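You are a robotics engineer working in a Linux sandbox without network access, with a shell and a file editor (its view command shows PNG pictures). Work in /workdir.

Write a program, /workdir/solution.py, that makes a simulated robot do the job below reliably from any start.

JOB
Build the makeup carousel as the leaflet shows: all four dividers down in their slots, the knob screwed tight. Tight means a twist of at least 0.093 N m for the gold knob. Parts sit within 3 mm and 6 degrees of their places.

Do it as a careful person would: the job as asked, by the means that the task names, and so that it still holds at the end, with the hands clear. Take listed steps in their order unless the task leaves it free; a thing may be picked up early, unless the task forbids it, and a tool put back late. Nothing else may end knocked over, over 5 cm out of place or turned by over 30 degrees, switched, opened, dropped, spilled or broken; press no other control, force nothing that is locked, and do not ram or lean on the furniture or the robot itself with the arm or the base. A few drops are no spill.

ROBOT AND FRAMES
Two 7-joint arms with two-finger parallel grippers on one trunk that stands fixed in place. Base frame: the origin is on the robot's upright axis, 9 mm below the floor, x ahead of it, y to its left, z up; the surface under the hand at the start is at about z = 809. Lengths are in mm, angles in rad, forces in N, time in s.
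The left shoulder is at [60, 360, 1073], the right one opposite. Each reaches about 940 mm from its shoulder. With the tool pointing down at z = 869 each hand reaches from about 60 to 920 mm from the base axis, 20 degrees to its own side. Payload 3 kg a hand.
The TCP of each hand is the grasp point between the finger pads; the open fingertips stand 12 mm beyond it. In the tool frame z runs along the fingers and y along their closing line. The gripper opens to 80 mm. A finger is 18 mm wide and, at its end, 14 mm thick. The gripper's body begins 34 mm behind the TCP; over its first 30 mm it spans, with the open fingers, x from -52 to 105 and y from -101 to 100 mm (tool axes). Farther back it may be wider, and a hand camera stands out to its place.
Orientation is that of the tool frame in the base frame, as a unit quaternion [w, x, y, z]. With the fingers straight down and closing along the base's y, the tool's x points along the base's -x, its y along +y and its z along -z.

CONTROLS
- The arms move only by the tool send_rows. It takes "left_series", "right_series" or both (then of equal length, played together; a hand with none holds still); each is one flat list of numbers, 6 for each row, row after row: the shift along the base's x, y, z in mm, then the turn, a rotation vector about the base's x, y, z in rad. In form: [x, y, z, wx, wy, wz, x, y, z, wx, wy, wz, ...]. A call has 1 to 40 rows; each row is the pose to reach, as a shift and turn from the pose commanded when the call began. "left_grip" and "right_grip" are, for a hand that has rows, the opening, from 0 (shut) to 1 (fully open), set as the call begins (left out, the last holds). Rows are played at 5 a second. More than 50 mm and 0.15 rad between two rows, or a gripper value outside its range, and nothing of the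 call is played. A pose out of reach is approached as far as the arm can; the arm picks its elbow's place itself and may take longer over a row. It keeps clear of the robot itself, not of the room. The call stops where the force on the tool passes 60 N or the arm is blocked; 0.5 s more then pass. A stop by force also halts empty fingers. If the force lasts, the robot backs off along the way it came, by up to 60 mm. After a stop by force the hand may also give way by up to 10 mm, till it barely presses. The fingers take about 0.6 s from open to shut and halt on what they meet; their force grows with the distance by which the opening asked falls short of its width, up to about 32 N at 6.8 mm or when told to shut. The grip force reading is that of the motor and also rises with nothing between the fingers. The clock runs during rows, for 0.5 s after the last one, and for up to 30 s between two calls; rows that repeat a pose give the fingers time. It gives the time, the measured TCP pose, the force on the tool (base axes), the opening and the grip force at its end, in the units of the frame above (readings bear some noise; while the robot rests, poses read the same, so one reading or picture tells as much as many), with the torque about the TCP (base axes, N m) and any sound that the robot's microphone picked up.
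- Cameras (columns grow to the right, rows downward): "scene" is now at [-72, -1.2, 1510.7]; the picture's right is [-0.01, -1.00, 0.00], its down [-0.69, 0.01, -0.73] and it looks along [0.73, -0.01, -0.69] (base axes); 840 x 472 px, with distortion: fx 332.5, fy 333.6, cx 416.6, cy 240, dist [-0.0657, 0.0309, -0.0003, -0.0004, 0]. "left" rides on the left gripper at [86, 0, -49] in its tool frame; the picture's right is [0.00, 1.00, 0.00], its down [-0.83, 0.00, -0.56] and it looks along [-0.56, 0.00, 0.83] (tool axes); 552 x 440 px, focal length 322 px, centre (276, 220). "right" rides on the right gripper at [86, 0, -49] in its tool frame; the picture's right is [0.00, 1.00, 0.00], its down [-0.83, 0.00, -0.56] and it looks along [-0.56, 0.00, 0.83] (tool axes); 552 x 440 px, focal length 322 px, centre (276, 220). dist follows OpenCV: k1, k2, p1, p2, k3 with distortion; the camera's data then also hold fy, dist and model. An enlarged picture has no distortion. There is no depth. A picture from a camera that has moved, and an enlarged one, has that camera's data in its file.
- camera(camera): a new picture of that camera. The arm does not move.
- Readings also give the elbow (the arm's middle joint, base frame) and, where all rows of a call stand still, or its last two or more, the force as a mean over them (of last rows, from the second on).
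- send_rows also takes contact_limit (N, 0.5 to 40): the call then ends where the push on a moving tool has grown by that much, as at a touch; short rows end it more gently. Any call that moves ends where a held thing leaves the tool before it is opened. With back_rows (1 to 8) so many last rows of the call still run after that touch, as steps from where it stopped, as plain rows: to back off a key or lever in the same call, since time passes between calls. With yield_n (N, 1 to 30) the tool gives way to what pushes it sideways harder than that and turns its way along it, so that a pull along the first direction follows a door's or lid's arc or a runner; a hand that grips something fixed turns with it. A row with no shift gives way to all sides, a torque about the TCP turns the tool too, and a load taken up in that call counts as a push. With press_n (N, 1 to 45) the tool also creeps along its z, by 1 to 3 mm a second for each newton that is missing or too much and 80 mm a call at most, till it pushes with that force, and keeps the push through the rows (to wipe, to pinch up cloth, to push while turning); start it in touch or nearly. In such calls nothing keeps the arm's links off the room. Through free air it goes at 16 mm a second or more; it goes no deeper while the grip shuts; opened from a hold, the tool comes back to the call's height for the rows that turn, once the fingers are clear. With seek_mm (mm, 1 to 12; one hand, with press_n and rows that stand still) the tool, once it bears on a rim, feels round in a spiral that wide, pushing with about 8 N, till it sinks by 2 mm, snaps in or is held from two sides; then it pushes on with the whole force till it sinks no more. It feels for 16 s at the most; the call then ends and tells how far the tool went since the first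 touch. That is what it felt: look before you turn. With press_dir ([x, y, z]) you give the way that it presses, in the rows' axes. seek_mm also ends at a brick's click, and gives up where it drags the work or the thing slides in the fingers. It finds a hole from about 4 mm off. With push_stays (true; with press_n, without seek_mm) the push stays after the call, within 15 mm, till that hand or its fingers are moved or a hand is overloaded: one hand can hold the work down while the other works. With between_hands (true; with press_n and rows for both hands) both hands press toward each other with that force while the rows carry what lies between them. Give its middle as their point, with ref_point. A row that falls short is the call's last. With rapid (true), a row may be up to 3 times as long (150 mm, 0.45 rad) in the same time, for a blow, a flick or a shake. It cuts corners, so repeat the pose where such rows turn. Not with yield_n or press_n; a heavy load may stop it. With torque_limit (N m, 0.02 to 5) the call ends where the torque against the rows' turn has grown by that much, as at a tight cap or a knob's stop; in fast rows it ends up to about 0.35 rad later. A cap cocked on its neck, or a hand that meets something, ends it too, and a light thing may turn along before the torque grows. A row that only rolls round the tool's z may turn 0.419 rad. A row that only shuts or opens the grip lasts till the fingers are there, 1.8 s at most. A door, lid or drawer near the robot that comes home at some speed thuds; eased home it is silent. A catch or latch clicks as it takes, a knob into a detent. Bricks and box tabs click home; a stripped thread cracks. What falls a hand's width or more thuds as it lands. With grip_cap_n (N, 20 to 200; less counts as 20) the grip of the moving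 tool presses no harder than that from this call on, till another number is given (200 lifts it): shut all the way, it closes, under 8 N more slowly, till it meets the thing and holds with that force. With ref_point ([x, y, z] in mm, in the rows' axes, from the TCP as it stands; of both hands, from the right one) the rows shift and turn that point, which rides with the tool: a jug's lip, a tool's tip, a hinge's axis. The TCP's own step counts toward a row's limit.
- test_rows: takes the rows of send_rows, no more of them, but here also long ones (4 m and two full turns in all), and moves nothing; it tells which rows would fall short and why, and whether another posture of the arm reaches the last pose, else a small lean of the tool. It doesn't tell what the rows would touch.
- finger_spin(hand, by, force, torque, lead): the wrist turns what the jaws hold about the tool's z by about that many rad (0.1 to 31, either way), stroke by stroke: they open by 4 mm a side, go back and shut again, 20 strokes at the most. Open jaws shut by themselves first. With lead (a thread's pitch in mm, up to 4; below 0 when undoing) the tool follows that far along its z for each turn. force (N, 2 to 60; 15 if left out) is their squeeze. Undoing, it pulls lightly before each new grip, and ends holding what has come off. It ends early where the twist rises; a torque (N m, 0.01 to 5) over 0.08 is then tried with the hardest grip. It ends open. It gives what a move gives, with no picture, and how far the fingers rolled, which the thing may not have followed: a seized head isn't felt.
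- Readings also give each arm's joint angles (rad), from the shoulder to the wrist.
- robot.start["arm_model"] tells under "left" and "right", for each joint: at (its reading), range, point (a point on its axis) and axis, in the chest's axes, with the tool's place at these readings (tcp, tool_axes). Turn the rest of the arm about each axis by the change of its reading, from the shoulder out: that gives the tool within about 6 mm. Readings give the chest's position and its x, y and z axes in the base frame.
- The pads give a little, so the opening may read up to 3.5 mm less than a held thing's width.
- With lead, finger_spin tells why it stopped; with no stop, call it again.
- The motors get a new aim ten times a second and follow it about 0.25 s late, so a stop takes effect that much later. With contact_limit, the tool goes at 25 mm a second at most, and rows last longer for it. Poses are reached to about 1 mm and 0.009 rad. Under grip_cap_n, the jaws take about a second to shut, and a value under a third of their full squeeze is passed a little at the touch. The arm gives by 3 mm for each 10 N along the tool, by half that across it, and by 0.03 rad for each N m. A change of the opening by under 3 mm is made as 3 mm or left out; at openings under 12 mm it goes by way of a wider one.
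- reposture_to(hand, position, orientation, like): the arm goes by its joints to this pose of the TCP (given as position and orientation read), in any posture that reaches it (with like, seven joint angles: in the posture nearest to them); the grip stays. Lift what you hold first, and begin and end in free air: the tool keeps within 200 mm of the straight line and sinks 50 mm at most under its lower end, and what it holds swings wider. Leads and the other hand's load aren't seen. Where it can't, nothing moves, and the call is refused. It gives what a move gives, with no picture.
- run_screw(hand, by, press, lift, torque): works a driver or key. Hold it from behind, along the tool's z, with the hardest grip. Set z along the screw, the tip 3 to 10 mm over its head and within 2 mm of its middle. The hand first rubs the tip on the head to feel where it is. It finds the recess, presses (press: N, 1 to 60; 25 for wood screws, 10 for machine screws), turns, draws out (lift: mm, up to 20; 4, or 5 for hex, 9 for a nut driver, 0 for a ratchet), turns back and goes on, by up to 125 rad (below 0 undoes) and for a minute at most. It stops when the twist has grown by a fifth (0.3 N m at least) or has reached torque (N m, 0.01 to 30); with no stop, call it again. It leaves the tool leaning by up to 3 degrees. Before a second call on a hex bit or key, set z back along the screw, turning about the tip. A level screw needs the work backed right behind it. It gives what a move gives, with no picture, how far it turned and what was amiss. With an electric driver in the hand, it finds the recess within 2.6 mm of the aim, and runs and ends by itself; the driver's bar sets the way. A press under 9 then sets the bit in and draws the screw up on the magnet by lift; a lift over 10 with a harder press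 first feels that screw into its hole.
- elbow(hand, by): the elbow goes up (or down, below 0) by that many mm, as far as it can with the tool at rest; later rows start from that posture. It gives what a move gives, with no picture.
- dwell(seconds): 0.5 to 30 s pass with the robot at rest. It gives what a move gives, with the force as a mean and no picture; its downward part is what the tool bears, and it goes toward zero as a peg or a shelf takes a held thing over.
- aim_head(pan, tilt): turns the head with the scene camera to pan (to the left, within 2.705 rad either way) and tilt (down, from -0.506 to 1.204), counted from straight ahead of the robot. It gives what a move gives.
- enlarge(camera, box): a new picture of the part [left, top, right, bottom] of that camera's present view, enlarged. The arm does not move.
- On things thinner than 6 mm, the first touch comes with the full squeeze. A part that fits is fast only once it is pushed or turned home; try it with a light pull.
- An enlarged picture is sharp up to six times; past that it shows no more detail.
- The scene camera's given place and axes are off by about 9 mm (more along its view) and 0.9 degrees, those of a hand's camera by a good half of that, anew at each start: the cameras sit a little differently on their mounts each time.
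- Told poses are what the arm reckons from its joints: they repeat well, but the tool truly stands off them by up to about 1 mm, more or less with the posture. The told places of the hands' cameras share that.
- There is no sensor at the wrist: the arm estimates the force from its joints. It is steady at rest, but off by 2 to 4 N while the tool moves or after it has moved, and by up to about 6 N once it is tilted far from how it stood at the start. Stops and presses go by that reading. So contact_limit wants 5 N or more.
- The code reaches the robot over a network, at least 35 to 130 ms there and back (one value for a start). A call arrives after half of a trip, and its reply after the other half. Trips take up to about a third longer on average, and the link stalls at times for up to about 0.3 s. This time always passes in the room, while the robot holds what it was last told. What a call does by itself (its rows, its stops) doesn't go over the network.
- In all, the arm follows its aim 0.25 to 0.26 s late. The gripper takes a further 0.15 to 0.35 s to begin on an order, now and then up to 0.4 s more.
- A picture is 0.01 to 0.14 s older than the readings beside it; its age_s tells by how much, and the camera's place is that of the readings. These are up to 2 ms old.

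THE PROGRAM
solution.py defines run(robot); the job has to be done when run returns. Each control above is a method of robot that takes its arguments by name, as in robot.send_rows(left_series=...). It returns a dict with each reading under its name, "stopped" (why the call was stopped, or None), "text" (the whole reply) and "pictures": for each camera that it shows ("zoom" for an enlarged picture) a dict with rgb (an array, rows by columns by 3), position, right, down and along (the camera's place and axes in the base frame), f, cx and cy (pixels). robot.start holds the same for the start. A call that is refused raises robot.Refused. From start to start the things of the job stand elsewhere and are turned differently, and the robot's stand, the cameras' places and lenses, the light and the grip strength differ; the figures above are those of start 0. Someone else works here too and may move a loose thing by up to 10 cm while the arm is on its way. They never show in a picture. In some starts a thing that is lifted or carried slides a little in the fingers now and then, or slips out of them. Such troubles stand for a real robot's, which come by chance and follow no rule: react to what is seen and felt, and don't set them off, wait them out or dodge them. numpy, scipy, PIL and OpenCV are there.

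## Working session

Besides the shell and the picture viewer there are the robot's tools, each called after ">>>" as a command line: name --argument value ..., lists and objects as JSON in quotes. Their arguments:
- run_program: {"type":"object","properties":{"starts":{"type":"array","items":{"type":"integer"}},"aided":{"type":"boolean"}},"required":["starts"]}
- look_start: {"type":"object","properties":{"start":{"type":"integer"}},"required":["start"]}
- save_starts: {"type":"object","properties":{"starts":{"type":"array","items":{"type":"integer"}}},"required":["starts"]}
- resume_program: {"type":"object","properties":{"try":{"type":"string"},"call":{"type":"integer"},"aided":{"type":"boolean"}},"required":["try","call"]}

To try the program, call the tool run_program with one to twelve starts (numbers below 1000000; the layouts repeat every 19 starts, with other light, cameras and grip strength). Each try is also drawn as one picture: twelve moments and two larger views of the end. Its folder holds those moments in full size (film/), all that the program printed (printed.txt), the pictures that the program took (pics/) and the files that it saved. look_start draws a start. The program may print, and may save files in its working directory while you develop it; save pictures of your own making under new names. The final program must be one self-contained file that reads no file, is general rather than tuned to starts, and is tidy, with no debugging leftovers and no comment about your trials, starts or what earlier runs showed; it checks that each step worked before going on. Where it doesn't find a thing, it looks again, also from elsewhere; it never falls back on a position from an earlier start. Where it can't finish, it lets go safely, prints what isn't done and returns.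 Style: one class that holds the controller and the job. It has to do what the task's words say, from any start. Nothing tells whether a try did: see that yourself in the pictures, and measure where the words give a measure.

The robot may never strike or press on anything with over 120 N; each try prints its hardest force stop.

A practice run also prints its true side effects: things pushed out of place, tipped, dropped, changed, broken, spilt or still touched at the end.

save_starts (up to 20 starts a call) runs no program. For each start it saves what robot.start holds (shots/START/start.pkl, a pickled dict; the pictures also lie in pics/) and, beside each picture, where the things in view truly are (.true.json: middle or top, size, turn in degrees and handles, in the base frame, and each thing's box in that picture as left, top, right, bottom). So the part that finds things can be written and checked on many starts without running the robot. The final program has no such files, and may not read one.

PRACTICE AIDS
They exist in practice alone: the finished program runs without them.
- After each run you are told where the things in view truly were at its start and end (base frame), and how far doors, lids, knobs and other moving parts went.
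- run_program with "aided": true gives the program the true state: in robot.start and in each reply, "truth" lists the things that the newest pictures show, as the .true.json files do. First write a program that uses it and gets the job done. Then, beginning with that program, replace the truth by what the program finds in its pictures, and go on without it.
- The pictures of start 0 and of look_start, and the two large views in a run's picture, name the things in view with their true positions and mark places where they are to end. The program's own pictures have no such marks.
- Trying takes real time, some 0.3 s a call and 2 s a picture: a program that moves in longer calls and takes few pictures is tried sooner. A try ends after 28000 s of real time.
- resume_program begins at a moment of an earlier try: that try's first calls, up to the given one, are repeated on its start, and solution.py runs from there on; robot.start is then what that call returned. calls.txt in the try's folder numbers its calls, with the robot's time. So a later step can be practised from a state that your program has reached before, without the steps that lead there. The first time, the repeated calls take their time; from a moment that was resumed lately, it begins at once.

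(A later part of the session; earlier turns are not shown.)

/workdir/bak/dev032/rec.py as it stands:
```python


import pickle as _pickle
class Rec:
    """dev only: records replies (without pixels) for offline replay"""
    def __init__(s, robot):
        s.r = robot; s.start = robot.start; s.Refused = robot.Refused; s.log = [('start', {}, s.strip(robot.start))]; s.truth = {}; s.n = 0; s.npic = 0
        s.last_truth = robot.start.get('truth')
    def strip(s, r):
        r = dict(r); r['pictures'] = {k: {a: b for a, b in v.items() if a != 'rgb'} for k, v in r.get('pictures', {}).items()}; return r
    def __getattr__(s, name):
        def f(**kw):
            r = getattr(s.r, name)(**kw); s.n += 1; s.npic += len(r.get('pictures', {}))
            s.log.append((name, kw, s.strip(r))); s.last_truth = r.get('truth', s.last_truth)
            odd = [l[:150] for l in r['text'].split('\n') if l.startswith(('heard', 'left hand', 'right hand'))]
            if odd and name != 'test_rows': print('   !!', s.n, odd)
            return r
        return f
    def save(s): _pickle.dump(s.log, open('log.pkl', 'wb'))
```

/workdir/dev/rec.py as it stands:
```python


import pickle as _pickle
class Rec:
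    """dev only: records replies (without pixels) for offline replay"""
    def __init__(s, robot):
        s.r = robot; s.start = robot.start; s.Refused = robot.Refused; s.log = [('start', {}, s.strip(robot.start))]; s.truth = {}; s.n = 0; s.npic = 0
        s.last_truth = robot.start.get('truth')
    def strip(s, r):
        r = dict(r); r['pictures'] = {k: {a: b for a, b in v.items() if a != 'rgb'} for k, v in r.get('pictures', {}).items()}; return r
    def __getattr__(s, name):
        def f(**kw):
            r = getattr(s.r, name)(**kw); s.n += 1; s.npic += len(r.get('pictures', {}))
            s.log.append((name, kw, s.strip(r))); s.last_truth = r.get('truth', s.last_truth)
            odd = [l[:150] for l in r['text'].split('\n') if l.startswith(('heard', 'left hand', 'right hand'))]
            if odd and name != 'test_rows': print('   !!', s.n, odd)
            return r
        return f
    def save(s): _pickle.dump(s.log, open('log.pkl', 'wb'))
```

```bash
cd /workdir/runs/035_start212 && awk '$2>=228 && $2<=445' calls.txt | grep -v enlarge | tr '\n' ';' ; echo; cat printed.txt | head -8; cd /workdir; ls dev; cat dev/mk.sh; wc -l dev/p*.py
```

```text
118 229.7 s test_rows;119 232.4 s send_rows;120 235.4 s send_rows;122 235.7 s camera;124 243.9 s send_rows;125 245.5 s send_rows;126 246.6 s send_rows;127 247.6 s send_rows;128 249.3 s send_rows;129 252.3 s send_rows;130 254.2 s send_rows;131 255.0 s test_rows;132 256.4 s send_rows;133 257.7 s send_rows;134 258.9 s send_rows;135 260.3 s send_rows;136 264.6 s send_rows;137 266.3 s send_rows;147 282.8 s test_rows;148 284.3 s send_rows;149 287.4 s send_rows;150 291.1 s send_rows;152 293.3 s send_rows;153 295.5 s send_rows;154 296.8 s send_rows;155 298.6 s send_rows;158 302.8 s test_rows;159 304.7 s send_rows;160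 306.2 s send_rows;161 309.5 s send_rows;162 310.9 s send_rows;169 352.1 s send_rows;170 355.0 s send_rows;172 359.0 s send_rows;174 363.8 s send_rows;176 394.1 s test_rows;177 395.5 s send_rows;178 398.6 s send_rows;179 402.4 s send_rows;181 404.6 s send_rows;182 406.9 s send_rows;183 408.1 s send_rows;184 409.7 s send_rows;191 415.8 s test_rows;192 419.1 s send_rows;193 422.0 s send_rows;194 423.9 s send_rows;195 425.6 s send_rows;196 426.8 s send_rows;197 427.9 s send_rows;198 429.4 s send_rows;199 433.3 s send_rows;200 434.9 s send_rows;
divider: it slipped out of the fingers
divider: the left hand did not get there: out of reach
divider: the left hand did not get there: out of reach
divider: the carousel is not to be seen
divider: the carousel is not to be seen
divider: the carousel is not to be seen
divider: the carousel is not to be seen
divider: the carousel is not to be seen
base.py
board.pkl
cal.pkl
cal.py
cl.py
dv.py
ed.py
ev_cal.py
ev_flip.py
ev_flip2.py
ev_insp.py
ev_line.py
ev_line2.py
ev_tint.py
evl.sh
fault.py
fin.py
lg.sh
mem.py
mk.sh
mkflip.py
mont.py
off.py
op.py
p1_head.py
p2_see.py
p3_arm.py
p4_find.py
p5_plan.py
p6_job.py
parts0.pkl
prof.py
py
rec.py
replay.py
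res.py
rp.py
rps.py
sh.sh
t.py
t2.py
t3.py
t4.py
tail.py
tr.py
#!/bin/sh
cd /workdir; if [ "$1" = final ]; then cat dev/p[1-9]_*.py > solution.py; else cat dev/p[1-9]_*.py dev/rec.py dev/tail.py $1 > solution.py; fi; python3 -m py_compile solution.py && wc -l solution.py
   335 dev/p1_head.py
   331 dev/p2_see.py
   218 dev/p3_arm.py
   253 dev/p4_find.py
   207 dev/p5_plan.py
   377 dev/p6_job.py
    30 dev/prof.py
  1751 total
```

```bash
cd /workdir && sed -n 1,420p solution.py
```

```text
"""Builds the makeup carousel: bearing, large tray, four dividers, spacer, small tray, plate, knob.

Lengths are in mm, angles in rad, poses are 4 x 4 matrices. A part's frame has its origin in the
middle of its underside and z up. The kit's shapes are given at nominal size; its true size and all
places are measured by fitting the shapes' edges to the pictures.
"""
import contextlib
import itertools
from types import SimpleNamespace

import cv2
import numpy as np
from scipy.optimize import least_squares
from scipy.spatial import cKDTree
from scipy.spatial.distance import cdist
from scipy.spatial.transform import Rotation

PI = np.pi
SIDE = {"left": 1, "right": -1}
OTHER = {"left": "right", "right": "left"}

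# Round parts: half of the cross-section as (radius, height), and the circles that show as edges.
PROFILE = {
    "foot": [(0, 0), (57.5, 0), (57.5, 9.7), (54.5, 12.6), (6.6, 12.6), (6.6, 150.4), (4.7, 152.3),
             (3.7, 152.3), (3.7, 162.5), (2.8, 163.6), (0, 163.6)],
    "bearing": [(7.2, 0), (23.1, 0), (23.1, 8.2), (22.2, 8.8), (8.7, 8.8), (7.2, 7.3)],
    "large tray": [(7.2, 0), (76.6, 0), (76.6, 26.4), (73.2, 26.4), (73.2, 3), (13.4, 3), (13.4, 46.7),
                   (12.7, 47.4), (8, 47.4), (7.2, 46.7)],
    "spacer": [(7.2, 0), (11.5, 0), (11.5, 38.4), (8.7, 38.6), (7.2, 37.1)],
    "small tray": [(7.2, 0), (53.8, 0), (53.8, 19.1), (50.2, 19.1), (50.2, 3), (13.4, 3), (13.4, 26.4),
                   (12.7, 27.1), (8, 27.1), (7.2, 26.4)],
    "plate": [(7.2, 0), (49.8, 0), (49.8, 3.6), (13.4, 3.8), (13.4, 15.1), (8, 15.4), (7.2, 14.5)],
    "knob": [(4, 0), (10.5, 0), (10.5, 15.4), (15.4, 15.4), (15.4, 26.8), (10.5, 30.7), (0, 30.7),
             (0, 12), (4, 12)],
}
CIRCLES = {
    "foot": [(57.5, 9.7), (57.5, 0.5), (2.8, 163.6)],
    "bearing": [(23.1, 8.2), (23.1, 5.3), (7.2, 7.3)],
    "large tray": [(76.6, 26.4), (73.2, 26), (76.6, 0.5), (13.4, 46.7), (7.2, 46.7)],
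    "spacer": [(11.5, 38.4), (7.2, 37.1), (11.5, 0.2), (7.2, 0.2)],
    "small tray": [(53.8, 19.1), (50.2, 18.8), (53.8, 0.5), (13.4, 26.4), (7.2, 26.4)],
    "plate": [(49.8, 3.6), (49.8, 0.3), (13.4, 15.1), (7.2, 14.5)],
    "knob": [(15.4, 26.8), (10.5, 30.7), (15.4, 15.4), (10.5, 0.2), (4, 0.2)],
}
COLOUR = {"foot": "white", "bearing": "grey", "large tray": "white", "spacer": "gold", "small tray": "white",
          "plate": "pink", "knob": "gold", "divider": "pink", "corners": "pink", "board": "slate"}
SLATE = (89, 80, 80)
ORDER = ["foot", "bearing", "large tray", *["divider"] * 4, "spacer", "small tray", "plate", "knob"]
# Height of each part's underside over the foot's underside in the finished carousel.
SEAT = {"bearing": 12.6, "large tray": 21.4, "divider": 25.5, "spacer": 69.2, "small tray": 107.9,
        "plate": 135.0, "knob": 152.3}
DIVIDER = [(-28, 0), (28, 0), (29, 2), (29, 36), (24, 44), (-24, 44), (-29, 36), (-29, 2)]  # x, z
HEIGHT = {kind: max(z for _, z in outline) for kind, outline in {**PROFILE, "divider": DIVIDER}.items()}
SLOT_RADIUS, TRAY_RIM = 43.3, CIRCLES["large tray"][0]
# Angles by which the parts that can fall over are tipped on a level top, and anywhere else.
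RESTING = {"divider": (0, PI / 2), "spacer": (0, PI / 2), "knob": (0, 1.26, PI / 2, PI)}
TUMBLED = {"divider": (np.linspace(0, 1.4, 7), np.linspace(0, PI, 15)), "spacer": (np.linspace(0, PI / 2, 8),),
           "knob": (np.linspace(0, PI, 15),)}
# Where round parts are held: the pads' lowest level, their middle, their highest level, and the width.
HOLDS = {"bearing": [(0.5, 5, 60, 46.2)], "large tray": [(38.4, 44, 99, 26.8)], "small tray": [(6, 21, 60, 26.8)],
         "plate": [(4.8, 11, 60, 26.8)], "spacer": [(0, 30, 60, 23), (-9, 8, 60, 23)],
         "knob": [(0, 22, 60, 30.8), (-30, 7, 14.4, 21)]}
# Parts that go far down the rod are held at a lean, so that the rod passes beside the palm.
LEAN = {"bearing": -0.72, "large tray": -0.72, "spacer": -0.72}
PITCH = 1.25  # of the knob's thread
TORQUES = (0.15, 0.13, 0.11)  # N m, all over what counts as tight; the lower ones in case the foot turns along
TOLERANCE, ATTEMPTS = 2.6, 20
SEARCH_SIDES = ((-0.2, 1.2), (0.4, 1.7), (-0.6, 0.7))  # angles of view in each round of the search for a lost part
LIKELY, SURE = 0.6, 0.68  # scores of a match between a shape and pictures

# The board in its own frame, whose origin is the middle of its top, and the room that is kept clear
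# behind it. Boxes are (x from, x to, y from, y to, z from, z to).
BOARD = (112, 410.5, 7.5)  # half depth, half length, thickness
STANDS = [(-57.5 + 46 * i, 335) for i in range(4)]
RAILS = [(x + side - 3.5, x + side + 3.5, y - 24, y + 24, 0, 11) for x, y in STANDS for side in (-5.3, 5.3)]
KEEP_CLEAR = [(150, 215, -335, -255, 0, 95), (150, 185, 245, 315, 0, 80), (160, 240, -560, -335, 0, 30),
              (280, 280, -760, 760, 0, 350)]
LEAFLET = ((112, 215, 0), (305, 215, 270))  # lower and upper left corner

# The hand in its tool frame.
HAND_BOXES = [(-15, 15, -98, 98, -44, -34), (-21, 21, -104, 104, -100, -44), (-52, -29, -20, 20, -80, -37),
              (76, 106, -13, 13, -72, -38), (62, 78, -7, 7, -78, -60), (48, 62, -7, 7, -84, -67),
              (21, 48, -7, 7, -96, -73), (-40, 40, -40, 40, -150, -100), (-50, 50, -50, 50, -270, -150)]
FINGER_BOXES = [(-8.7, 8.7, 0, 14.3, -5.5, 12.4), (-10, 10, 8.5, 21, -19, -5.5), (-11, 11, 12, 27, -34, -19)]
FINGER_EDGES = [((6.4, 41, 11.4), (6.4, 52, 11.4)), ((8.75, 49.5, -5), (8.75, 49.5, 8.5)),
                ((8.75, 54.3, -5), (8.75, 54.3, 8.5)), ((8, 48.5, -5.5), (-8, 48.5, -5.5)),
                ((-8.6, 40.5, -5.5), (-8.6, 47.5, -5.5)), ((-8.7, 40, -5), (-8.7, 40, 0.5))]
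SHOULDER = (60, 360, 1073)
ARM_AHEAD = [0.1, 0.1, -0.15, 1.8, 0.0, 1.2, -0.7]  # joint angles with the elbow up and the fingers down
ARM_LENGTH, ARM_RADIUS, WRIST_OFFSET, WRIST_BACK = 711, 62, 88, 207


class CarouselBuilder:
    """The controller of the arms and cameras, and the job."""

    def __init__(self, robot):
        self.robot = robot
        self.state = dict(robot.start)
        self.scale = 1.0
        self.shapes = {kind: self.make_shape(kind) for kind in [*COLOUR, "ribs", "fingers"]}
        self.camera_error = {camera: np.eye(4) for camera in ("left", "right", "scene")}
        self.tint = {camera: self.hues(np.array(SLATE)) for camera in self.camera_error}
        self.mount = {}
        self.board, *self.parts = [
            SimpleNamespace(kind=kind, pose=np.eye(4), seen=False, fitted=False, hand=None, grip=None, width=0,
                            tried=[], misses=0) for kind in ["board", *ORDER]]
        self.foot, self.tray, self.dividers = self.parts[0], self.parts[2], self.parts[3:7]
        self.fixtures = np.zeros((0, 3))
        self.held = None
        self.rest_joints = {}
        self.tight = False

    # ---------------------------------------------------------------- geometry

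    @staticmethod
    def shift(x=0.0, y=0.0, z=0.0):
        pose = np.eye(4)
        pose[:3, 3] = x, y, z
        return pose

    @staticmethod
    def turn(x=0.0, y=0.0, z=0.0):
        pose = np.eye(4)
        pose[:3, :3] = cv2.Rodrigues(np.array([x, y, z], float))[0]
        return pose

    @staticmethod
    def rotvec(pose):
        return Rotation.from_matrix(pose[:3, :3]).as_rotvec()

    @staticmethod
    def outward(pose, points):
        """Points given in a pose's frame, in the frame that the pose is given in."""
        return np.asarray(points) @ pose[:3, :3].T + pose[:3, 3]

    @staticmethod
    def inward(pose, points):
        return (np.asarray(points) - pose[:3, 3]) @ pose[:3, :3]

    @staticmethod
    def unit(vectors):
        return vectors / (np.linalg.norm(vectors, axis=-1, keepdims=True) + 1e-12)

    @staticmethod
    def wrap(angle, period=2 * PI):
        return (angle + period / 2) % period - period / 2

    @staticmethod
    def grid(*axes):
        return np.stack(np.meshgrid(*axes, indexing="ij"), -1).reshape(-1, len(axes)).astype(float)

    @staticmethod
    def around(count):
        return np.arange(count) * 2 * PI / count

    def swing(self, axis):
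        """The least turn that takes straight up to this axis."""
        sideways = np.array([-axis[1], axis[0] + 1e-9, 0])
        return self.turn(*self.unit(sideways) * np.arccos(np.clip(axis[2], -1, 1)))

    def yaw(self, pose):
        level = self.swing(pose[:3, 2]).T @ pose
        return np.arctan2(level[1, 0], level[0, 0])

    def tool(self, yaw=0.0, lean=0.0):
        """Fingers down, the camera looking toward yaw; a lean above 0 lowers the camera's side."""
        return self.turn(z=yaw) @ self.turn(y=PI - lean)

    def apart(self, a, b):
        """Distance and angle between two poses."""
        return np.linalg.norm(a[:3, 3] - b[:3, 3]), np.linalg.norm(self.rotvec(a[:3, :3].T @ b[:3, :3]))

    # ---------------------------------------------------------------- shapes

    def along_lines(self, lines, spacing):
        """Points with their tangents, as rows of six numbers."""
        rows = [np.zeros((0, 6))]
        for a, b in np.array(lines, float).reshape(-1, 2, 3):
            count = max(1, round(np.linalg.norm(b - a) / spacing))
            points = a + np.outer((np.arange(count) + 0.5) / count, b - a)
            rows.append(np.c_[points, np.tile(self.unit(b - a), (count, 1))])
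        return np.vstack(rows)

    def along_circle(self, radius, z):
        angle = self.around(int(14 + 0.8 * radius))
        cos, sin = np.cos(angle), np.sin(angle)
        return np.c_[radius * cos, radius * sin, z + 0 * cos, -sin, cos, 0 * cos]

    def revolved(self, rings):
        return np.array([(r * np.cos(a), r * np.sin(a), z)
                         for r, z, *_ in rings for a in self.around(int(4 + 1.4 * r))])

    @staticmethod
    def board_outline():
        x, y, _ = BOARD
        return [((side, -y, 0), (side, y, 0)) for side in (-x, x)] + [((-x, end, 0), (x, end, 0)) for end in (-y, y)]

    def rib_boxes(self):
        return [np.sort(self.outward(self.turn(z=angle), [(near, y - 1.2, 0), (far, y + 1.2, top)]), 0).T.ravel()
                for angle in self.around(4) for y in (-3.45, 3.45)
                for near, far, top in ((66.8, 74, 26), (12, 18.4, 37))]

    def make_shape(self, kind):
        """A thing's sharp edges, its round walls, points on its skin and on its end faces, and what it fills."""
        shape = SimpleNamespace(walls=[], skin=np.zeros((0, 3)), ends=None, section=None, boxes=[])
        if kind in PROFILE:
            profile = np.array(PROFILE[kind])
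            sides = list(zip(profile, np.roll(profile, -1, 0)))
            shape.edges = np.vstack([self.along_circle(*circle) for circle in CIRCLES[kind]])
            shape.walls = [(a[0], a[1], b[1]) for a, b in sides if a[0] == b[0] and b[1] > a[1] + 5]
            rings = self.along_lines([((*a, 0), (*b, 0)) for a, b in sides if a[0] + b[0] > 0], 4)
            shape.skin, shape.ends = self.revolved(rings), self.revolved(rings[abs(rings[:, 4]) < 0.9])
            section = cv2.fillPoly(np.zeros((700, 340), np.uint8), [np.rint(profile * 4 + (0, 4)).astype(np.int32)], 1)
            shape.section = cv2.erode(section, np.ones((5, 5), np.uint8)) > 0
            shape.boxes = self.rib_boxes() if kind == "large tray" else []
        elif kind == "divider":
            corners = list(zip(DIVIDER, DIVIDER[1:] + DIVIDER[:1]))
            rims = self.along_lines([((a[0], y, a[1]), (b[0], y, b[1])) for a, b in corners for y in (-1.3, 1.3)], 2.5)
            across = self.along_lines([((x, -0.9, z), (x, 0.9, z)) for x, z in DIVIDER[2:]], 0.6)
            faces = self.grid(np.linspace(-25, 25, 17), (-1.3, 1.3), np.linspace(3, 40, 13))
            shape.edges, shape.skin = np.vstack([rims, across]), np.vstack([faces, rims[::2, :3]])
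            shape.boxes = [(-28.7, 28.7, -1.1, 1.1, 0.3, 36), (-24, 24, -1.1, 1.1, 36, 43.7)]
        elif kind == "corners":
            lines = np.array([[(x, y, z) for x, z in line] for y in (-1.3, 1.3)
                              for line in (((28.5, 37), (24.5, 43)), ((29, 1), (29, 5)), ((25.5, 0), (28, 0)))])
            spots = np.array([(x, y, z) for y in (-1.3, 1.3) for x, z in ((27.5, 2.5), (26.5, 1.5), (24.5, 39))])
            shape.edges = self.along_lines([lines, lines * (-1, 1, 1)], 1)
            shape.skin, shape.boxes = np.vstack([spots, spots * (-1, 1, 1)]), self.make_shape("divider").boxes
        elif kind == "ribs":
            lines = [line for end, root, top in ((66.5, 73, 25.5), (18.7, 13.4, 36.5)) for y in (-4.9, -2, 2, 4.9)
                     for line in (((end, y, 6), (end, y, top)), ((end, y, top), (root, y, top)))]
            shape.edges = np.vstack([self.along_lines(self.outward(self.turn(z=a), lines), 2) for a in self.around(4)])
            shape.section, shape.boxes = self.make_shape("large tray").section, self.rib_boxes()
        elif kind == "board":
            x, y, _ = BOARD
            outline = self.board_outline()
            shape.edges = np.vstack([self.along_lines(outline[:2], 24), self.along_lines(outline[2:], 9)])
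            shape.skin = self.grid((12 - x, -60, x - 12), np.linspace(12 - y, y - 12, 16), [0])
            shape.boxes = RAILS
        else:
            shape.edges = self.along_lines([FINGER_EDGES, np.multiply(FINGER_EDGES, (1, -1, 1))], 1.5)
        return shape

    def size(self, kind):
        return 1.0 if kind == "fingers" else self.scale

    def skin(self, kind, pose):
        return self.outward(pose, self.shapes[kind].skin * self.scale)

    def middle(self, kind, pose):
        return self.outward(pose, (0, 0, HEIGHT.get(kind, 0) * self.scale / 2))

    def flip(self, kind):
        """The change of pose that stands a part on its head."""
        return self.shift(z=HEIGHT[kind] * self.scale) @ self.turn(x=PI)

    def radius(self, kind):
        """Radius of a ball round a thing's middle that holds it."""
        outline = np.array(PROFILE.get(kind, DIVIDER if kind == "divider" else [(BOARD[1], 0)]))
        return np.hypot(outline[:, 0], outline[:, 1] - outline[:, 1].max() / 2).max() * self.scale

    def box_points(self, boxes, spacing):
        return np.vstack([self.grid(*[np.linspace(a, b, 1 + int(np.ceil((b - a) / spacing)))
                                      for a, b in np.reshape(box, (3, 2))]) for box in boxes])

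    @staticmethod
    def box_distance(boxes, points):
        """Distance from each point to the nearest box; below 0 inside."""
        nearest = np.full(points.shape[:-1], np.inf)
        for box in np.asarray(boxes, float):
            beyond = np.maximum(box[::2] - points, points - box[1::2])
            inside = np.minimum(beyond.max(-1), 0)
            nearest = np.minimum(nearest, np.linalg.norm(np.maximum(beyond, 0), axis=-1) + inside)
        return nearest

    @staticmethod
    def boxes_hide(boxes, points, eye):
        boxes = np.array(boxes, float).reshape(-1, 1, 3, 2)
        crossings = np.sort((boxes - points[..., None]) / (eye - points + 1e-9)[..., None], -1)
        housing = 1 - 45 / np.linalg.norm(eye - points, axis=1)
        return (np.maximum(crossings[..., 0].max(-1), 0) < np.minimum(crossings[..., 1].min(-1), housing)).any(0)

    def balls_hide(self, centres, radius, points, eye):
        rays, centres = self.unit(points - eye), np.reshape(centres, (-1, 1, 3)) - eye
        depths = np.clip((rays * centres).sum(2), 0, np.linalg.norm(points - eye, axis=1))
        return (np.linalg.norm(rays * depths[..., None] - centres, axis=2) < radius).any(0)

    def hides(self, kind, points, eye):
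        """Which points a shape hides from an eye; all in the shape's own frame."""
        shape = self.shapes[kind]
        hidden = self.boxes_hide(shape.boxes, points, eye)
        if shape.section is not None:
            rays = points[:, None] + self.unit(eye - points)[:, None] * np.r_[1:8, 8:190:2.5][:, None]
            rows = np.clip(rays[..., 2] * 4 + 4.5, 0, 699).astype(int)
            columns = np.clip(np.hypot(rays[..., 0], rays[..., 1]) * 4 + 0.5, 0, 339).astype(int)
            hidden |= shape.section[rows, columns].any(1)
        return hidden

    @staticmethod
    def finger_boxes(opening):
        boxes = np.add(FINGER_BOXES, (0, 0, opening / 2, opening / 2, 0, 0))
        return np.vstack([boxes, boxes[:, [0, 1, 3, 2, 4, 5]] * (1, 1, -1, -1, 1, 1)])

    def covered(self, points, picture, cover):
        """Which points lie behind the arms or the given things in a picture."""
        eye = picture.pose[:3, 3]
        hidden = self.balls_hide(picture.arms, ARM_RADIUS, points, eye)
        for pose, opening in picture.hands.values():
            boxes = [*HAND_BOXES, *self.finger_boxes(opening)]
            hidden |= self.boxes_hide(boxes, self.inward(pose, points), self.inward(pose, eye))
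        for thing in cover:
            pose = picture.hands[thing.hand][0] @ thing.grip if thing.hand else thing.pose
            behind = self.balls_hide(self.middle(thing.kind, pose), self.radius(thing.kind), points, eye) & ~hidden
            if behind.any():
                hidden[behind] = self.hides(thing.kind, self.inward(pose, points[behind]) / self.scale,
                                            self.inward(pose, eye) / self.scale)
        return hidden

    def appearance(self, kind, pose, picture, cover=None):
        """Edge points, their tangents and skin points that a picture should show of a thing at a pose."""
        shape, size = self.shapes[kind], self.size(kind)
        eye = self.inward(pose, picture.pose[:3, 3]) / size
        bearing, off_axis = np.arctan2(eye[1], eye[0]), np.hypot(eye[0], eye[1])
        flanks = [[(r * np.cos(a), r * np.sin(a), z) for z in heights] for r, *heights in shape.walls
                  if off_axis > 1.3 * r for a in bearing + np.arccos(r / off_axis) * np.array([-1, 1])]
        edges = np.vstack([shape.edges, self.along_lines(flanks, 3)])
        skin = shape.ends if kind in PROFILE and off_axis < 0.55 * abs(eye[2]) else shape.skin
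        local = np.vstack([edges[:, :3], skin[::1 + len(skin) // 70]])
        points = self.outward(pose, local * size)
        shown = ~self.hides(kind, local, eye)
        if cover is not None:
            shown &= ~self.covered(points, picture, cover)
        count = len(edges)
        return points[:count][shown[:count]], edges[shown[:count], 3:] @ pose[:3, :3].T, points[count:][shown[count:]]

    # ---------------------------------------------------------------- pictures

    def picture(self, camera, data):
        told = self.shift(*data["position"])
        told[:3, :3] = Rotation.from_matrix(np.c_[data["right"], data["down"], data["along"]]).as_matrix()
        hands = {hand: (self.pose(hand), self.opening(hand)) for hand in SIDE}
        if camera in self.mount:
            hands[camera] = (told @ np.linalg.inv(self.mount[camera]), self.opening(camera))
        return SimpleNamespace(camera=camera, rgb=np.asarray(data["rgb"], np.uint8), f=data["f"], told=told,
                               centre=np.array([data["cx"], data["cy"]]), pose=told @ self.camera_error[camera],
                               hands=hands, arms=[self.arm_balls(hand) for hand in SIDE], cache={})

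    def seen_from(self, camera, point):
        """A point in the present frame of a camera."""
        lens = self.robot.start["pictures"][camera]
        pose = self.picture(camera, lens).told if camera == "scene" else self.pose(camera) @ self.mount[camera]
        return self.inward(pose @ self.camera_error[camera], point)

    def look(self, camera, point, radius):
        """An enlarged picture of a ball round a point."""
        lens, local = self.robot.start["pictures"][camera], self.seen_from(camera, point)
        depth = max(local[2], 30)
        flat = local[:2] / depth
        k1, k2 = lens.get("dist", (0, 0))[:2]
        centre = flat * (1 + k1 * (flat @ flat) + k2 * (flat @ flat) ** 2) * lens["f"] + (lens["cx"], lens["cy"])
        whole = np.array(lens["rgb"].shape[1::-1])
        half = whole * np.clip(lens["f"] * radius / depth * np.hypot(1, flat[1]) / whole[1], 1 / 12, 1 / 2)
        centre = np.clip(centre, half, whole - half)
        box = [int(round(edge)) for edge in (*(centre - half), *(centre + half))]
        if half[1] > 0.46 * whole[1] and camera != "scene":
            return self.picture(camera, self.robot.camera(camera=camera)["pictures"][camera])
        return self.picture(camera, self.robot.enlarge(camera=camera, box=box)["pictures"]["zoom"])

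    def look_all(self, point, radius):
        """Pictures of a ball round a point from the head and from each hand that has it in view."""
        views = {hand: self.seen_from(hand, point) for hand in SIDE}
        hands = [hand for hand, (x, y, z) in views.items() if abs(x) < 0.85 * z and abs(y) < 0.68 * z]
        return [self.look(camera, point, radius) for camera in ["scene", *hands]]

    def painted_over(self, picture, outlines):
        """A copy of a picture with the hull of each set of points in the board's colour."""
        rgb = picture.rgb.copy()
        for points in outlines:
            pixels = self.project(picture, points).clip(-9e3, 9e3).astype(np.int32)
            cv2.fillConvexPoly(rgb, cv2.convexHull(pixels), SLATE)
        return SimpleNamespace(**{**vars(picture), "rgb": rgb, "cache": {"cast": self.cast(picture)}})

    def project(self, picture, points):
        local = self.inward(picture.pose, points)
        return local[..., :2] / np.maximum(local[..., 2:], 1) * picture.f + picture.centre - 0.5

    def normals(self, picture, points, tangents):
        along = self.unit(self.project(picture, points + 0.1 * tangents) - self.project(picture, points))
        return along[:, ::-1] * (1, -1)

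    def pixel_size(self, picture, point):
        return max(self.inward(picture.pose, point)[2], 50) / picture.f

    @staticmethod
    def tones(picture, blur):
        """The picture, blurred, on a scale that makes edges in the shade count too."""
        return cv2.GaussianBlur(np.log(picture.rgb.astype(np.float32) + 30), (0, 0), blur)

    @staticmethod
    def hues(rgb):
        """How warm, how cold and how light pixels are."""
        red, green, blue = np.moveaxis(np.log(rgb.astype(np.float32) + 6), -1, 0)
        return np.stack([red - green, blue - green, green], -1)

    def board_hues(self, picture):
        """The hues of the bare board in a picture."""
        eye, pixels = picture.pose[:3, 3], self.grid(*[range(8, size, 18) for size in picture.rgb.shape[1::-1]])
        rays = np.c_[pixels - picture.centre, np.full(len(pixels), picture.f)] @ picture.pose[:3, :3].T
        points = eye + rays * (self.board.pose[2, 3] - eye[2]) / np.minimum(rays[:, 2:], -1)
        inside = (abs(self.inward(self.board.pose, points)[:, :2]) < 0.95 * np.array(BOARD[:2])).all(1)
        columns, rows = pixels[inside & ~self.covered(points, picture, self.others())].astype(int).T
        return self.hues(cv2.blur(picture.rgb, (5, 5))[rows, columns])

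    def cast(self, picture):
        """The board's hue in a picture; it varies with the view about what is usual for the camera."""
        if "cast" not in picture.cache:
            usual, hues = self.tint[picture.camera], self.board_hues(picture)
            hues = hues[(abs(hues - usual) < (0.22, 0.3, 0.6)).all(1)]
            picture.cache["cast"] = np.median([*hues, *[usual] * 30], 0)
        return picture.cache["cast"]
```

```bash
cd /workdir && cat dev/p3_arm.py dev/p5_plan.py
```

```text
    # ---------------------------------------------------------------- arms

    def call(self, control, **arguments):
        """Runs a control that moves the robot; tells why it stopped early, if it did."""
        reply = getattr(self.robot, control)(**arguments)
        self.state.update(reply)
        part = self.held
        if part:
            part.pose = self.pose(part.hand) @ part.grip
            if "left the tool" in (reply["stopped"] or "") or self.opening(part.hand) < 0.72 * part.width - 0.5:
                self.held, part.hand, part.seen = None, None, False
                raise RuntimeError("it slipped out of the fingers")
        return reply["stopped"]

    def pose(self, hand):
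        w, x, y, z = self.state[hand + "_orientation"]
        return self.shift(*self.state[hand + "_position"]) @ self.turn(*Rotation.from_quat([x, y, z, w]).as_rotvec())

    def opening(self, hand):
        return self.state[hand + "_opening"]

    @staticmethod
    def shoulder(hand):
        return np.multiply(SHOULDER, (1, SIDE[hand], 1))

    @staticmethod
    def nearer_hand(point):
        return "left" if point[1] > 0 else "right"

    def slack_yaw(self, hand, point):
        """The tool's yaw at a point with the last joint in the middle of its range."""
        x, y, _ = point - self.shoulder(hand)
        return np.arctan2(y, x) - SIDE[hand] * PI / 4

    def forearm(self, hand, pose):
        """Points along the forearm, from the wrist on, with the tool at a pose."""
        flange = self.outward(pose, (0, 0, -WRIST_BACK))
        back = self.shoulder(hand) + (0, 0, 100) - flange
        wrist = flange + WRIST_OFFSET * self.unit(back - (back @ pose[:3, 2]) * pose[:3, 2])
        bend = np.sqrt(max(0, (ARM_LENGTH + 8) ** 2 - np.sum((self.shoulder(hand) - wrist) ** 2)))
        return wrist + np.outer((0, 70, 140, 210), self.unit(self.shoulder(hand) + (0, 0, 0.8 * bend) - wrist))

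    def arm_balls(self, hand):
        """Centres of balls that fill a forearm as it stands; it bulges inward beside the wrist."""
        pose, elbow = self.pose(hand), self.state[hand + "_elbow"]
        flange = self.outward(pose, (0, 0, -WRIST_BACK))
        side = self.unit(np.cross(elbow - flange, pose[:3, 2]))
        wrist = flange + WRIST_OFFSET * np.cross(pose[:3, 2], side)
        return np.vstack([np.linspace(wrist, elbow, 8), np.linspace(wrist + 70 * SIDE[hand] * side, elbow, 8)[:4]])

    def strain(self, hand, pose):
        """How awkward a pose is for an arm; from 1 on it is out of reach."""
        stretch = np.linalg.norm(self.forearm(hand, pose)[0] - self.shoulder(hand))
        twist = self.unfold(hand, pose)[5] - self.slack_yaw(hand, pose[:3, 3])
        return max((stretch / ARM_LENGTH) ** 16, (twist / 2.45) ** 6)

    def unfold(self, hand, pose):
        """A tool pose as place, swing and yaw; the yaw is the one that the last joint's range holds."""
        upright, slack = pose @ self.turn(y=PI), self.slack_yaw(hand, pose[:3, 3])
        swing = self.rotvec(self.swing(upright[:3, 2]))
        return np.r_[pose[:3, 3], swing[:2], slack + self.wrap(self.yaw(upright) - slack)]

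    def fold(self, values):
        return self.shift(*values[:3]) @ self.turn(*values[3:5]) @ self.tool(values[5])

    def leg(self, hand, start, goal, step, turn=None):
        """Poses from after a start to a goal, a step and a turn apart at most."""
        a, b = self.unfold(hand, start), self.unfold(hand, goal)
        turning = np.linalg.norm((b - a)[3:5]) + abs(b - a)[5]
        count = max(np.linalg.norm((b - a)[:3]) / step, turning / (turn or min(0.13, step / 100)))
        return [self.fold(values) for values in np.linspace(a, b, int(count) + 2)[1:]]

    def rows(self, hand, poses):
        now, rows = self.pose(hand), [np.zeros(6)]
        for pose in poses:
            turn = self.rotvec(pose[:3, :3] @ now[:3, :3].T)
            turn = min(turn, turn - 2 * PI * self.unit(turn), key=lambda way: np.linalg.norm(way - rows[-1][3:]))
            rows.append(np.r_[(pose - now)[:3, 3], turn])
        return np.ravel(rows[1:]).tolist()

    def rehearse(self, hand, goals):
        """What the robot says to a hand going through these poses."""
        poses = [pose for a, b in zip([self.pose(hand), *goals], goals) for pose in self.leg(hand, a, b, 300, 0.7)]
        return self.robot.test_rows(**{hand + "_series": self.rows(hand, poses)})["text"]

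    def in_reach(self, hand, goals):
        return "every row is in reach" in self.rehearse(hand, goals)

    def follow(self, goals, step=35.0, **options):
        """Moves the hands through their lists of goals; tells why it stopped early, if it did."""
        return self.play({hand: [pose for a, b in zip([self.pose(hand), *poses], poses)
                                 for pose in [*self.leg(hand, a, b, step), b]]
                          for hand, poses in goals.items()}, **options)

    def play(self, paths, **options):
        """Sends the hands' poses as rows."""
        count = max(map(len, paths.values()))
        for chunk in np.array_split(np.arange(count), 1 + count // 40):
            series = {hand + "_series": self.rows(hand, [path[min(i, len(path) - 1)] for i in chunk])
                      for hand, path in paths.items()}
            stopped = self.call("send_rows", **series, **options)
            if stopped:
                return stopped
        return None

    def move(self, hand, *goals, step=35.0):
        stopped = self.follow({hand: goals}, min(step, 25.0) if self.held else step)
        if np.any(np.greater(self.apart(self.pose(hand), goals[-1]), (7, 0.07))):
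            raise RuntimeError(f"the {hand} hand did not get there: {stopped or 'out of reach'}")

    def settle(self, hand, goal):
        """Brings a hand to a pose nearby as exactly as it goes."""
        for _ in range(3):
            if np.any(np.greater(self.apart(self.pose(hand), goal), (0.6, 0.008))):
                self.move(hand, goal, step=8)

    def feel(self, hand, goal, force=9, step=4.0):
        """Goes slowly toward a pose till the hand meets something; tells how far short it ended."""
        self.follow({hand: [goal]}, step, contact_limit=force)
        return self.apart(self.pose(hand), goal)[0]

    def set_opening(self, hand, opening):
        self.call("send_rows", **{hand + "_series": [0.0] * 6, hand + "_grip": float(min(opening / 80, 1))})

    # ---------------------------------------------------------------- room to move

    def others(self, *left_out):
        """The board and the parts whose places are known, but for the given ones."""
        return [self.board, *[part for part in self.parts if part.seen and not any(part is out for out in left_out)]]

    def ground(self, point):
        """Height of the board, or of the counter, under a point."""
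        on_board = np.all(abs(self.inward(self.board.pose, point)[:2]) < np.multiply(BOARD[:2], self.scale))
        return self.board.pose[2, 3] - (0 if on_board else BOARD[2] * self.scale)

    def hand_skin(self, pose, opening):
        body, fingers = self.box_points(HAND_BOXES, 12), self.box_points(self.finger_boxes(opening), 4)
        return self.outward(pose, np.vstack([body, fingers]))

    def solids(self, *left_out):
        """Points on the fixtures and on all but the given parts."""
        return np.vstack([self.fixtures, *[self.skin(part.kind, part.pose) for part in self.others(*left_out)[1:]]])

    def obstacles(self, hand, *left_out):
        """Points on all that a hand has to keep clear of, but for the given parts."""
        load, other = [part for part in self.parts if part.hand == hand], OTHER[hand]
        return np.vstack([self.solids(*load, *left_out), self.hand_skin(self.pose(other), self.opening(other))])

    def gap(self, pose, opening, points):
        """Room between points and a hand at a pose, up to 30; the hand's body wants more than its fingers."""
        local = self.inward(pose, points)
        local = local[(abs(local - (27, 0, -130)) < (110, 135, 175)).all(1)]
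        return min(self.box_distance(self.finger_boxes(opening), local[local[:, 2] > -65]).min(initial=30),
                   self.box_distance(HAND_BOXES, local[local[:, 2] < 0]).min(initial=33) - 3)

    def clearance(self, hand, pose, opening, points):
        """Room round a hand and its forearm at a pose; only the fingers may come down to the ground."""
        forearm, ground = self.forearm(hand, pose), self.board.pose[2, 3]
        return min(self.gap(pose, opening, points), cdist(forearm, points).min() - ARM_RADIUS,
                   forearm[0, 2] - ARM_RADIUS - 20 - ground,
                   self.outward(pose, self.box_points(HAND_BOXES, 999))[:, 2].min() - 3 - ground)

    def route(self, hand, goal, margin=10):
        """The lowest way on which a hand and its load get over a goal, or None."""
        start, points = self.pose(hand), self.obstacles(hand)
        load = self.box_points(self.finger_boxes(self.opening(hand)), 999)
        if self.held and self.held.hand == hand:
            load = np.vstack([load, self.skin(self.held.kind, self.held.grip)[::3]])
        tree = cKDTree(points)

        def free(pose):
            carried = self.outward(pose, load)
            return (carried[:, 2].min() > self.board.pose[2, 3] + margin
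                    and tree.query(carried, distance_upper_bound=margin)[0].min() > margin
                    and self.clearance(hand, pose, self.opening(hand), points) > margin)

        for height in np.arange(min(start[2, 3], goal[2, 3]), self.board.pose[2, 3] + 400, 15):
            way = [self.shift(z=max(0, height - pose[2, 3])) @ pose for pose in (start, goal)]
            if free(way[0]) and all(free(pose) for pose in self.leg(hand, *way, 18)[::-1]):
                return way
        return None

    def waiting(self, hand):
        return self.apart(self.pose(hand), self.lookout(hand))[0] < 10

    def ease(self, hand, pose, joints):
        """Brings an arm at a pose in free air near to the given joint angles, if it finds a way."""
        if abs(np.subtract(self.state[hand + "_joint angles"], joints)).max() > 0.5:
            x, y, z, w = Rotation.from_matrix(pose[:3, :3]).as_quat().tolist()
            with contextlib.suppress(self.robot.Refused):
                self.call("reposture_to", hand=hand, position=pose[:3, 3].tolist(), orientation=[w, x, y, z],
                          like=joints)

    def set_out(self, hand):
        """Takes a waiting hand straight ahead, so that its elbow comes over the shoulder and not round it."""
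        ahead = self.lookout(hand, 640, 350, 1130, 0.6, 0)
        way = self.route(hand, ahead) if self.waiting(hand) else None
        if way:
            self.follow({hand: [*way, ahead]})
            self.ease(hand, ahead, ARM_AHEAD)

    def travel(self, hand, goal):
        """Moves a hand to a pose that it can come down on from above."""
        self.set_out(hand)
        way = self.route(hand, goal)
        if way is None:
            raise RuntimeError(f"the {hand} hand has no free way there")
        self.move(hand, *way, goal)

    def park(self, hand):
        """Takes an empty hand to where it waits, in an easy posture."""
        lookout = self.lookout(hand)
        if not self.waiting(hand):
            self.follow({hand: [*(self.route(hand, lookout) or [self.shift(z=150) @ self.pose(hand)]), lookout]})
        if self.opening(hand) < 70:
            self.set_opening(hand, 80)
        self.ease(hand, lookout, self.rest_joints[hand])

    # ---------------------------------------------------------------- grasps

    def symmetries(self, kind):
        """Changes of a part's pose that leave it as it is."""
        spins = [self.turn(z=angle) for angle in self.around({"divider": 2, "large tray": 4}.get(kind, 24))]
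        return spins + [self.flip(kind) @ spin for spin in spins if kind in ("bearing", "spacer")]

    def round_grasps(self, kind):
        """The pads go across a round stretch of the part, and the hand leans about their line."""
        grasps = []
        for index, (low, middle, high, width) in enumerate(np.multiply(HOLDS[kind], self.scale)):
            for lean in 0.24 * (np.arange(-13, 14) if kind in TUMBLED else np.arange(-3, 4)):
                extent = 8.9 * abs(np.cos(lean)) + 8.7 * abs(np.sin(lean))
                pads = self.shift(z=np.clip(middle, low + extent, high - extent))
                pose = pads @ self.tool(PI / 4, lean) @ self.shift(z=-3.5)
                final = index == 0 and abs(lean) < (0.1 if kind == "knob" else 0.8)
                cost = abs(lean - LEAN.get(kind, 0)) * (1.5 if kind in LEAN else 0.5) if final else 0.2 * index
                grasps.append(SimpleNamespace(pose=pose, width=width, final=final, cost=cost))
        return grasps

    def divider_grasps(self):
        """By the faces from any side, or by two edges from the front."""
        half, top = np.max(DIVIDER, 0) * self.scale
        faces = [(-15, top - 3, 0.3, 0), (-15, top - 3, 0.6, 0.5), (-12, top - 3, 0, 0.8)]
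        grasps = [SimpleNamespace(pose=self.shift(x, 0, z) @ self.tool(0, lean), width=2.6, final=True, cost=cost)
                  for x, z, lean, cost in faces]
        grasps += [SimpleNamespace(pose=self.flip("divider") @ grasp.pose, width=2.6, final=False, cost=0.1)
                   for grasp in grasps]
        border = np.array([half, top / 2]) - 2
        for lean in self.around(12):
            x, z = np.clip(40 * np.array([-np.sin(lean), np.cos(lean)]), -border, border)
            grasps.append(SimpleNamespace(pose=self.shift(x, 0, top / 2 + z) @ self.tool(0, lean), width=2.6,
                                          final=False, cost=0))
        front = self.shift(0, -2, top / 2) @ self.turn(x=-PI / 2)
        for quarter, offset, lean in itertools.product(range(4), (-11, 0, 11), (0, -0.25, 0.25)):
            tips = front @ self.turn(z=quarter * PI / 2) @ self.shift(offset, 0, 8.7 * abs(np.sin(lean)))
            grasps.append(SimpleNamespace(pose=tips @ self.tool(0, lean) @ self.shift(z=-12.4), final=False,
                                          width=2 * half if quarter % 2 else top, cost=0.2 + 4 * abs(lean)))
        return grasps

    def grasps(self, kind):
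        """Ways to hold a part: the tool's pose in its frame, the width, whether it can be fitted so, a cost."""
        return self.divider_grasps() if kind == "divider" else self.round_grasps(kind)

    def seats(self, kind):
        """The poses in which a part may sit in the carousel."""
        if kind != "divider":
            return [self.foot.pose @ self.shift(z=SEAT[kind] * self.scale) @ self.turn(z=a) for a in self.around(36)]
        slot = self.shift(-SLOT_RADIUS * self.scale, 0, (SEAT[kind] - SEAT["large tray"]) * self.scale)
        slots = [self.tray.pose @ self.turn(z=angle) @ slot for angle in self.around(4)]
        taken = [divider.pose for divider in self.dividers if divider.fitted]
        return [slot for slot in slots if all(self.apart(slot, pose)[0] > 20 for pose in taken)]

    def entry(self, kind):
        """How far over its seat a part is still clear of the rod or the slot."""
        return (HEIGHT["large tray"] + 4 if kind == "divider" else HEIGHT["foot"] - SEAT[kind] + 6) * self.scale

    def way_in(self, kind):
        """Poses, in its seat's frame, that a part has to pass; a divider dips its outer end in first."""
        over = self.shift(z=self.entry(kind))
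        if kind != "divider":
            return [over, over @ self.shift(z=-20)]
        corner = self.shift(DIVIDER[0][0] * self.scale)
        steps = [self.shift(x, 0, z * self.scale) @ corner @ self.turn(y=-dip) @ np.linalg.inv(corner)
                 for x, z, dip in ((1.5, 30, 0.3), (1.5, 19, 0.3), (0, 11, 0), (0, -2, 0))]
        return [over @ self.shift(-20), *steps]  # off the rod at first, in case it has slid in the fingers

    def handy_seats(self, hand, part, hold, width):
        """Yields the strains and the seats for which a hand has the reach and the room, the easiest first."""
        points, way, seats = self.solids(part), self.way_in(part.kind), self.seats(part.kind)
        extremes = [self.shift(z=8) @ way[0], *way[1:-1], np.eye(4)]
        strains = [max(self.strain(hand, seat @ step @ hold) for step in extremes) for seat in seats]
        for strain, seat in sorted(zip(strains, seats), key=lambda option: option[0]):
            if strain < 1 and all(self.clearance(hand, seat @ step @ hold, width + 12, points) > 0.5 for step in way):
                yield strain, seat

    def backed_off(self, pose, distance):
        """A tool pose moved as nearly upward as the pads allow."""
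        return self.shift(*distance * self.unit(np.array([0, 0, 1]) - pose[2, 1] * pose[:3, 1])) @ pose

    def can_take(self, part, choice):
        """Whether a hand has room to come down on a part."""
        pose = part.pose @ choice.symmetry @ choice.grasp.pose
        tips = self.outward(pose, self.box_points(self.finger_boxes(choice.opening), 999))
        points = self.obstacles(choice.hand, part)
        way = [self.backed_off(pose, height) for height in (0, 10, 20, 40, 60, 90, 120)]
        return (tips[:, 2].min() > self.ground(pose[:3, 3]) - 2.5
                and self.gap(pose, choice.opening, self.skin(part.kind, part.pose)) > 0.3
                and all(self.clearance(choice.hand, goal, choice.opening, points) > choice.margin for goal in way))

    def fittings(self, hand, part):
        """The grasps by which a part can be fitted, each with the effort that it takes a hand."""
        return [(grasp, next(self.handy_seats(hand, part, grasp.pose, grasp.width), [3])[0])
                for grasp in self.grasps(part.kind) if grasp.final]

    def takers(self, kind, hold, width, fittings):
        """Ways for the other hand to take a held part so that it can be fitted, the best first."""
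        giver, found = self.hand_skin(hold, width + 8), []
        symmetries = self.symmetries(kind)[::1 if kind == "divider" else 6]
        for (grasp, effort), symmetry in itertools.product(fittings, symmetries):
            pose = symmetry @ grasp.pose
            gap = min(self.gap(pose @ self.shift(z=-back), grasp.width + 12, giver) for back in (0, 15, 40))
            if effort < 1 and gap > 2.5 and pose[:3, 2] @ hold[:3, 2] < 0.1:
                found.append(SimpleNamespace(grasp=grasp, symmetry=symmetry, opening=grasp.width + 12,
                                             cost=0.3 * grasp.cost + effort + 3 / gap))
        return sorted(found, key=lambda taker: taker.cost)

    def choices(self, hand, part, grasp, extra):
        """The ways within a hand's reach to take a part by one grasp, with their costs."""
        found = []
        for symmetry in self.symmetries(part.kind):
            pose = part.pose @ symmetry @ grasp.pose
            strain = max(self.strain(hand, self.backed_off(pose, z)) for z in (0, 60)) if pose[2, 2] < -0.55 else 1
            if strain < 1:
                repeats = sum(np.all(np.less(self.apart(tried, pose), (8, 0.3))) for tried in part.tried)
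                found += [SimpleNamespace(hand=hand, grasp=grasp, symmetry=symmetry, opening=grasp.width + play,
                                          margin=margin, cost=extra + grasp.cost + strain + 0.4 * repeats + price)
                          for play, margin, price in ((16, 5, 0), (7, 1.5, 0.7))]
        return found

    def choose(self, part):
        """The best way, if any, to take a part: to be fitted, else to be handed over, else to be put elsewhere."""
        fittings = {hand: self.fittings(hand, part) for hand in SIDE}
        interim = [(hand, grasp) for hand in SIDE for grasp in self.grasps(part.kind) if not grasp.final]
        to_fit = ((hand, grasp, effort) for hand in SIDE for grasp, effort in fittings[hand])
        to_pass = ((hand, grasp, taker.cost) for hand, grasp in interim
                   for taker in self.takers(part.kind, grasp.pose, grasp.width, fittings[OTHER[hand]])[:1])
        to_move = ((hand, grasp, 0) for hand, grasp in interim)
        for plans in (to_fit, to_pass, to_move):
            choices = [choice for hand, grasp, extra in plans for choice in self.choices(hand, part, grasp, extra)]
            for choice in sorted(choices, key=lambda choice: choice.cost):
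                pose = part.pose @ choice.symmetry @ choice.grasp.pose
                if self.can_take(part, choice) and self.in_reach(choice.hand, [self.backed_off(pose, 60), pose]):
                    return choice
        return None

    def fingertips(self, spot, yaw, lean):
        """The tool pose with the lowest edge of the shut fingers on a spot."""
        return self.shift(*spot) @ self.tool(yaw, lean) @ self.shift(-8.7 * np.sign(lean), 0, -12.4)

    def ways_to_press(self, hand):
        """Yields ways for shut fingers to just over a divider's top, clear of the hand that turns the knob."""
        swept = [self.hand_skin(self.pose(OTHER[hand]) @ self.turn(z=angle), 40) for angle in self.around(16)]
        points, poses = np.vstack([self.obstacles(hand, *self.dividers), *swept]), []
        for divider in self.dividers:
            inward = self.unit((self.tray.pose - divider.pose)[:3, 3] * (1, 1, 0))
            spot = self.outward(divider.pose, (0, 0, HEIGHT["divider"] * self.scale)) - 9 * inward
            poses += [self.fingertips(spot, np.arctan2(inward[1], inward[0]) + skew, 0.95) for skew in (0, -0.4, 0.4)]
        outside = self.slack_yaw(hand, self.foot.pose[:3, 3])
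        for pose in sorted(poses, key=lambda pose: abs(self.unfold(hand, pose)[5] - outside)):
            way = [self.shift(z=8) @ pose @ self.shift(z=-back) for back in (130, 60, 0)]
            if (all(self.strain(hand, goal) < 1 and self.clearance(hand, goal, 0, points) > 2 for goal in [*way, pose])
                    and self.in_reach(hand, [*way, pose])):
                yield way

    def slides(self, part, points):
        """The ways that a part can slide along the ground, those that end with the most room round it first."""
        skin, middle = self.skin(part.kind, part.pose)[::3], self.middle(part.kind, part.pose)
        x, y, z = self.inward(self.tray.pose, skin[skin[:, 2].argmin()]) / self.scale
        if self.tray.fitted and np.hypot(x, y) < TRAY_RIM[0] and 0 < z < TRAY_RIM[1] - 3:
            return []
        standing = points[points[:, 2] > skin[:, 2].min()]
        solid, plan = cKDTree(standing), cKDTree(standing[:, :2])
        least = np.clip(solid.query(skin)[0].min() - 0.7, 1, 2.5)

        def cramped(way):
            x, y, _ = self.inward(self.board.pose, middle + way)
            return max(0, abs(x + 15) - 45) + max(0, abs(y) - 330) - min(plan.query((skin + way)[:, :2])[0].min(), 50)

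        ways = [length * self.turn(z=angle)[:3, 0] for length in (35, 65) for angle in self.around(24)]
        ways = [way for way in ways if all(solid.query(skin + way * n / 8)[0].min() > least for n in range(1, 9))]
        return sorted(ways, key=cramped)

    def meetings(self, part, taker):
        """Poses of the held part, over the board, in which both hands should get at it, with their costs."""
        holds = {part.hand: np.linalg.inv(part.grip), OTHER[part.hand]: taker.symmetry @ taker.grasp.pose}
        leftward = self.unit(holds["right"][:3, 2] - holds["left"][:3, 2])
        across = self.turn(x=-PI / 2) @ self.swing(leftward).T @ self.shift(*-self.middle(part.kind, np.eye(4)))
        spots, options = self.grid([-30], np.linspace(-270, 270, 7), range(90, 330, 40)), []
        for roll, spot in itertools.product(self.around(24), spots):
            pose = self.shift(*self.outward(self.board.pose, spot)) @ self.turn(y=roll) @ across
            fingers = [(pose @ hold)[:3, 2] for hold in holds.values()]
            if all(z < 0.1 and x > -0.4 for x, _, z in fingers):
                strain = max(self.strain(hand, pose @ hold) for hand, hold in holds.items())
                over_stack = np.linalg.norm((pose - self.foot.pose)[:2, 3]) < 120
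                cost = taker.cost + strain + spot[2] / 300 + abs(pose[1, 3]) / 600 + over_stack
                options += [(cost, taker, pose)] * int(strain < 1)
        return options

    def free_place(self, part):
        """A pose on the board, in reach of both hands if it may be, in which the held part can be put down."""
        hand, hold, points = part.hand, np.linalg.inv(part.grip), self.obstacles(part.hand)
        up = max(np.vstack([np.eye(3), -np.eye(3)]), key=lambda axis: 0.3 * axis[2] - axis @ hold[:3, 2])
        lying = self.swing(up).T @ self.shift(*-self.middle(part.kind, np.eye(4)))
        lying[2, 3] -= self.skin(part.kind, lying)[:, 2].min()
        spots = self.outward(self.board.pose, self.grid(range(-70, 51, 20), range(-340, 281, 20), [0]))
        room = cKDTree(points[points[:, 2] < spots[0, 2] + 100, :2]).query(spots[:, :2])[0] - self.radius(part.kind)
        far = cdist(spots, [self.shoulder(side) for side in SIDE]).max(1)
        lying[2, 3] += max(0, 9 - self.outward(lying @ hold, self.box_points(HAND_BOXES, 999))[:, 2].min())
        for index in np.argsort(far - 2 * np.minimum(room, 40)):
            poses = [self.shift(*spots[index]) @ self.turn(z=yaw) @ lying for yaw in self.around(12) if room[index] > 8]
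            for pose in sorted(poses, key=lambda pose: self.strain(hand, pose @ hold)):
                goal = pose @ hold
                if self.strain(hand, goal) < 1 and self.clearance(hand, goal, part.width + 12, points) > 5:
                    return pose
        raise RuntimeError("there is no room to put it down")
```

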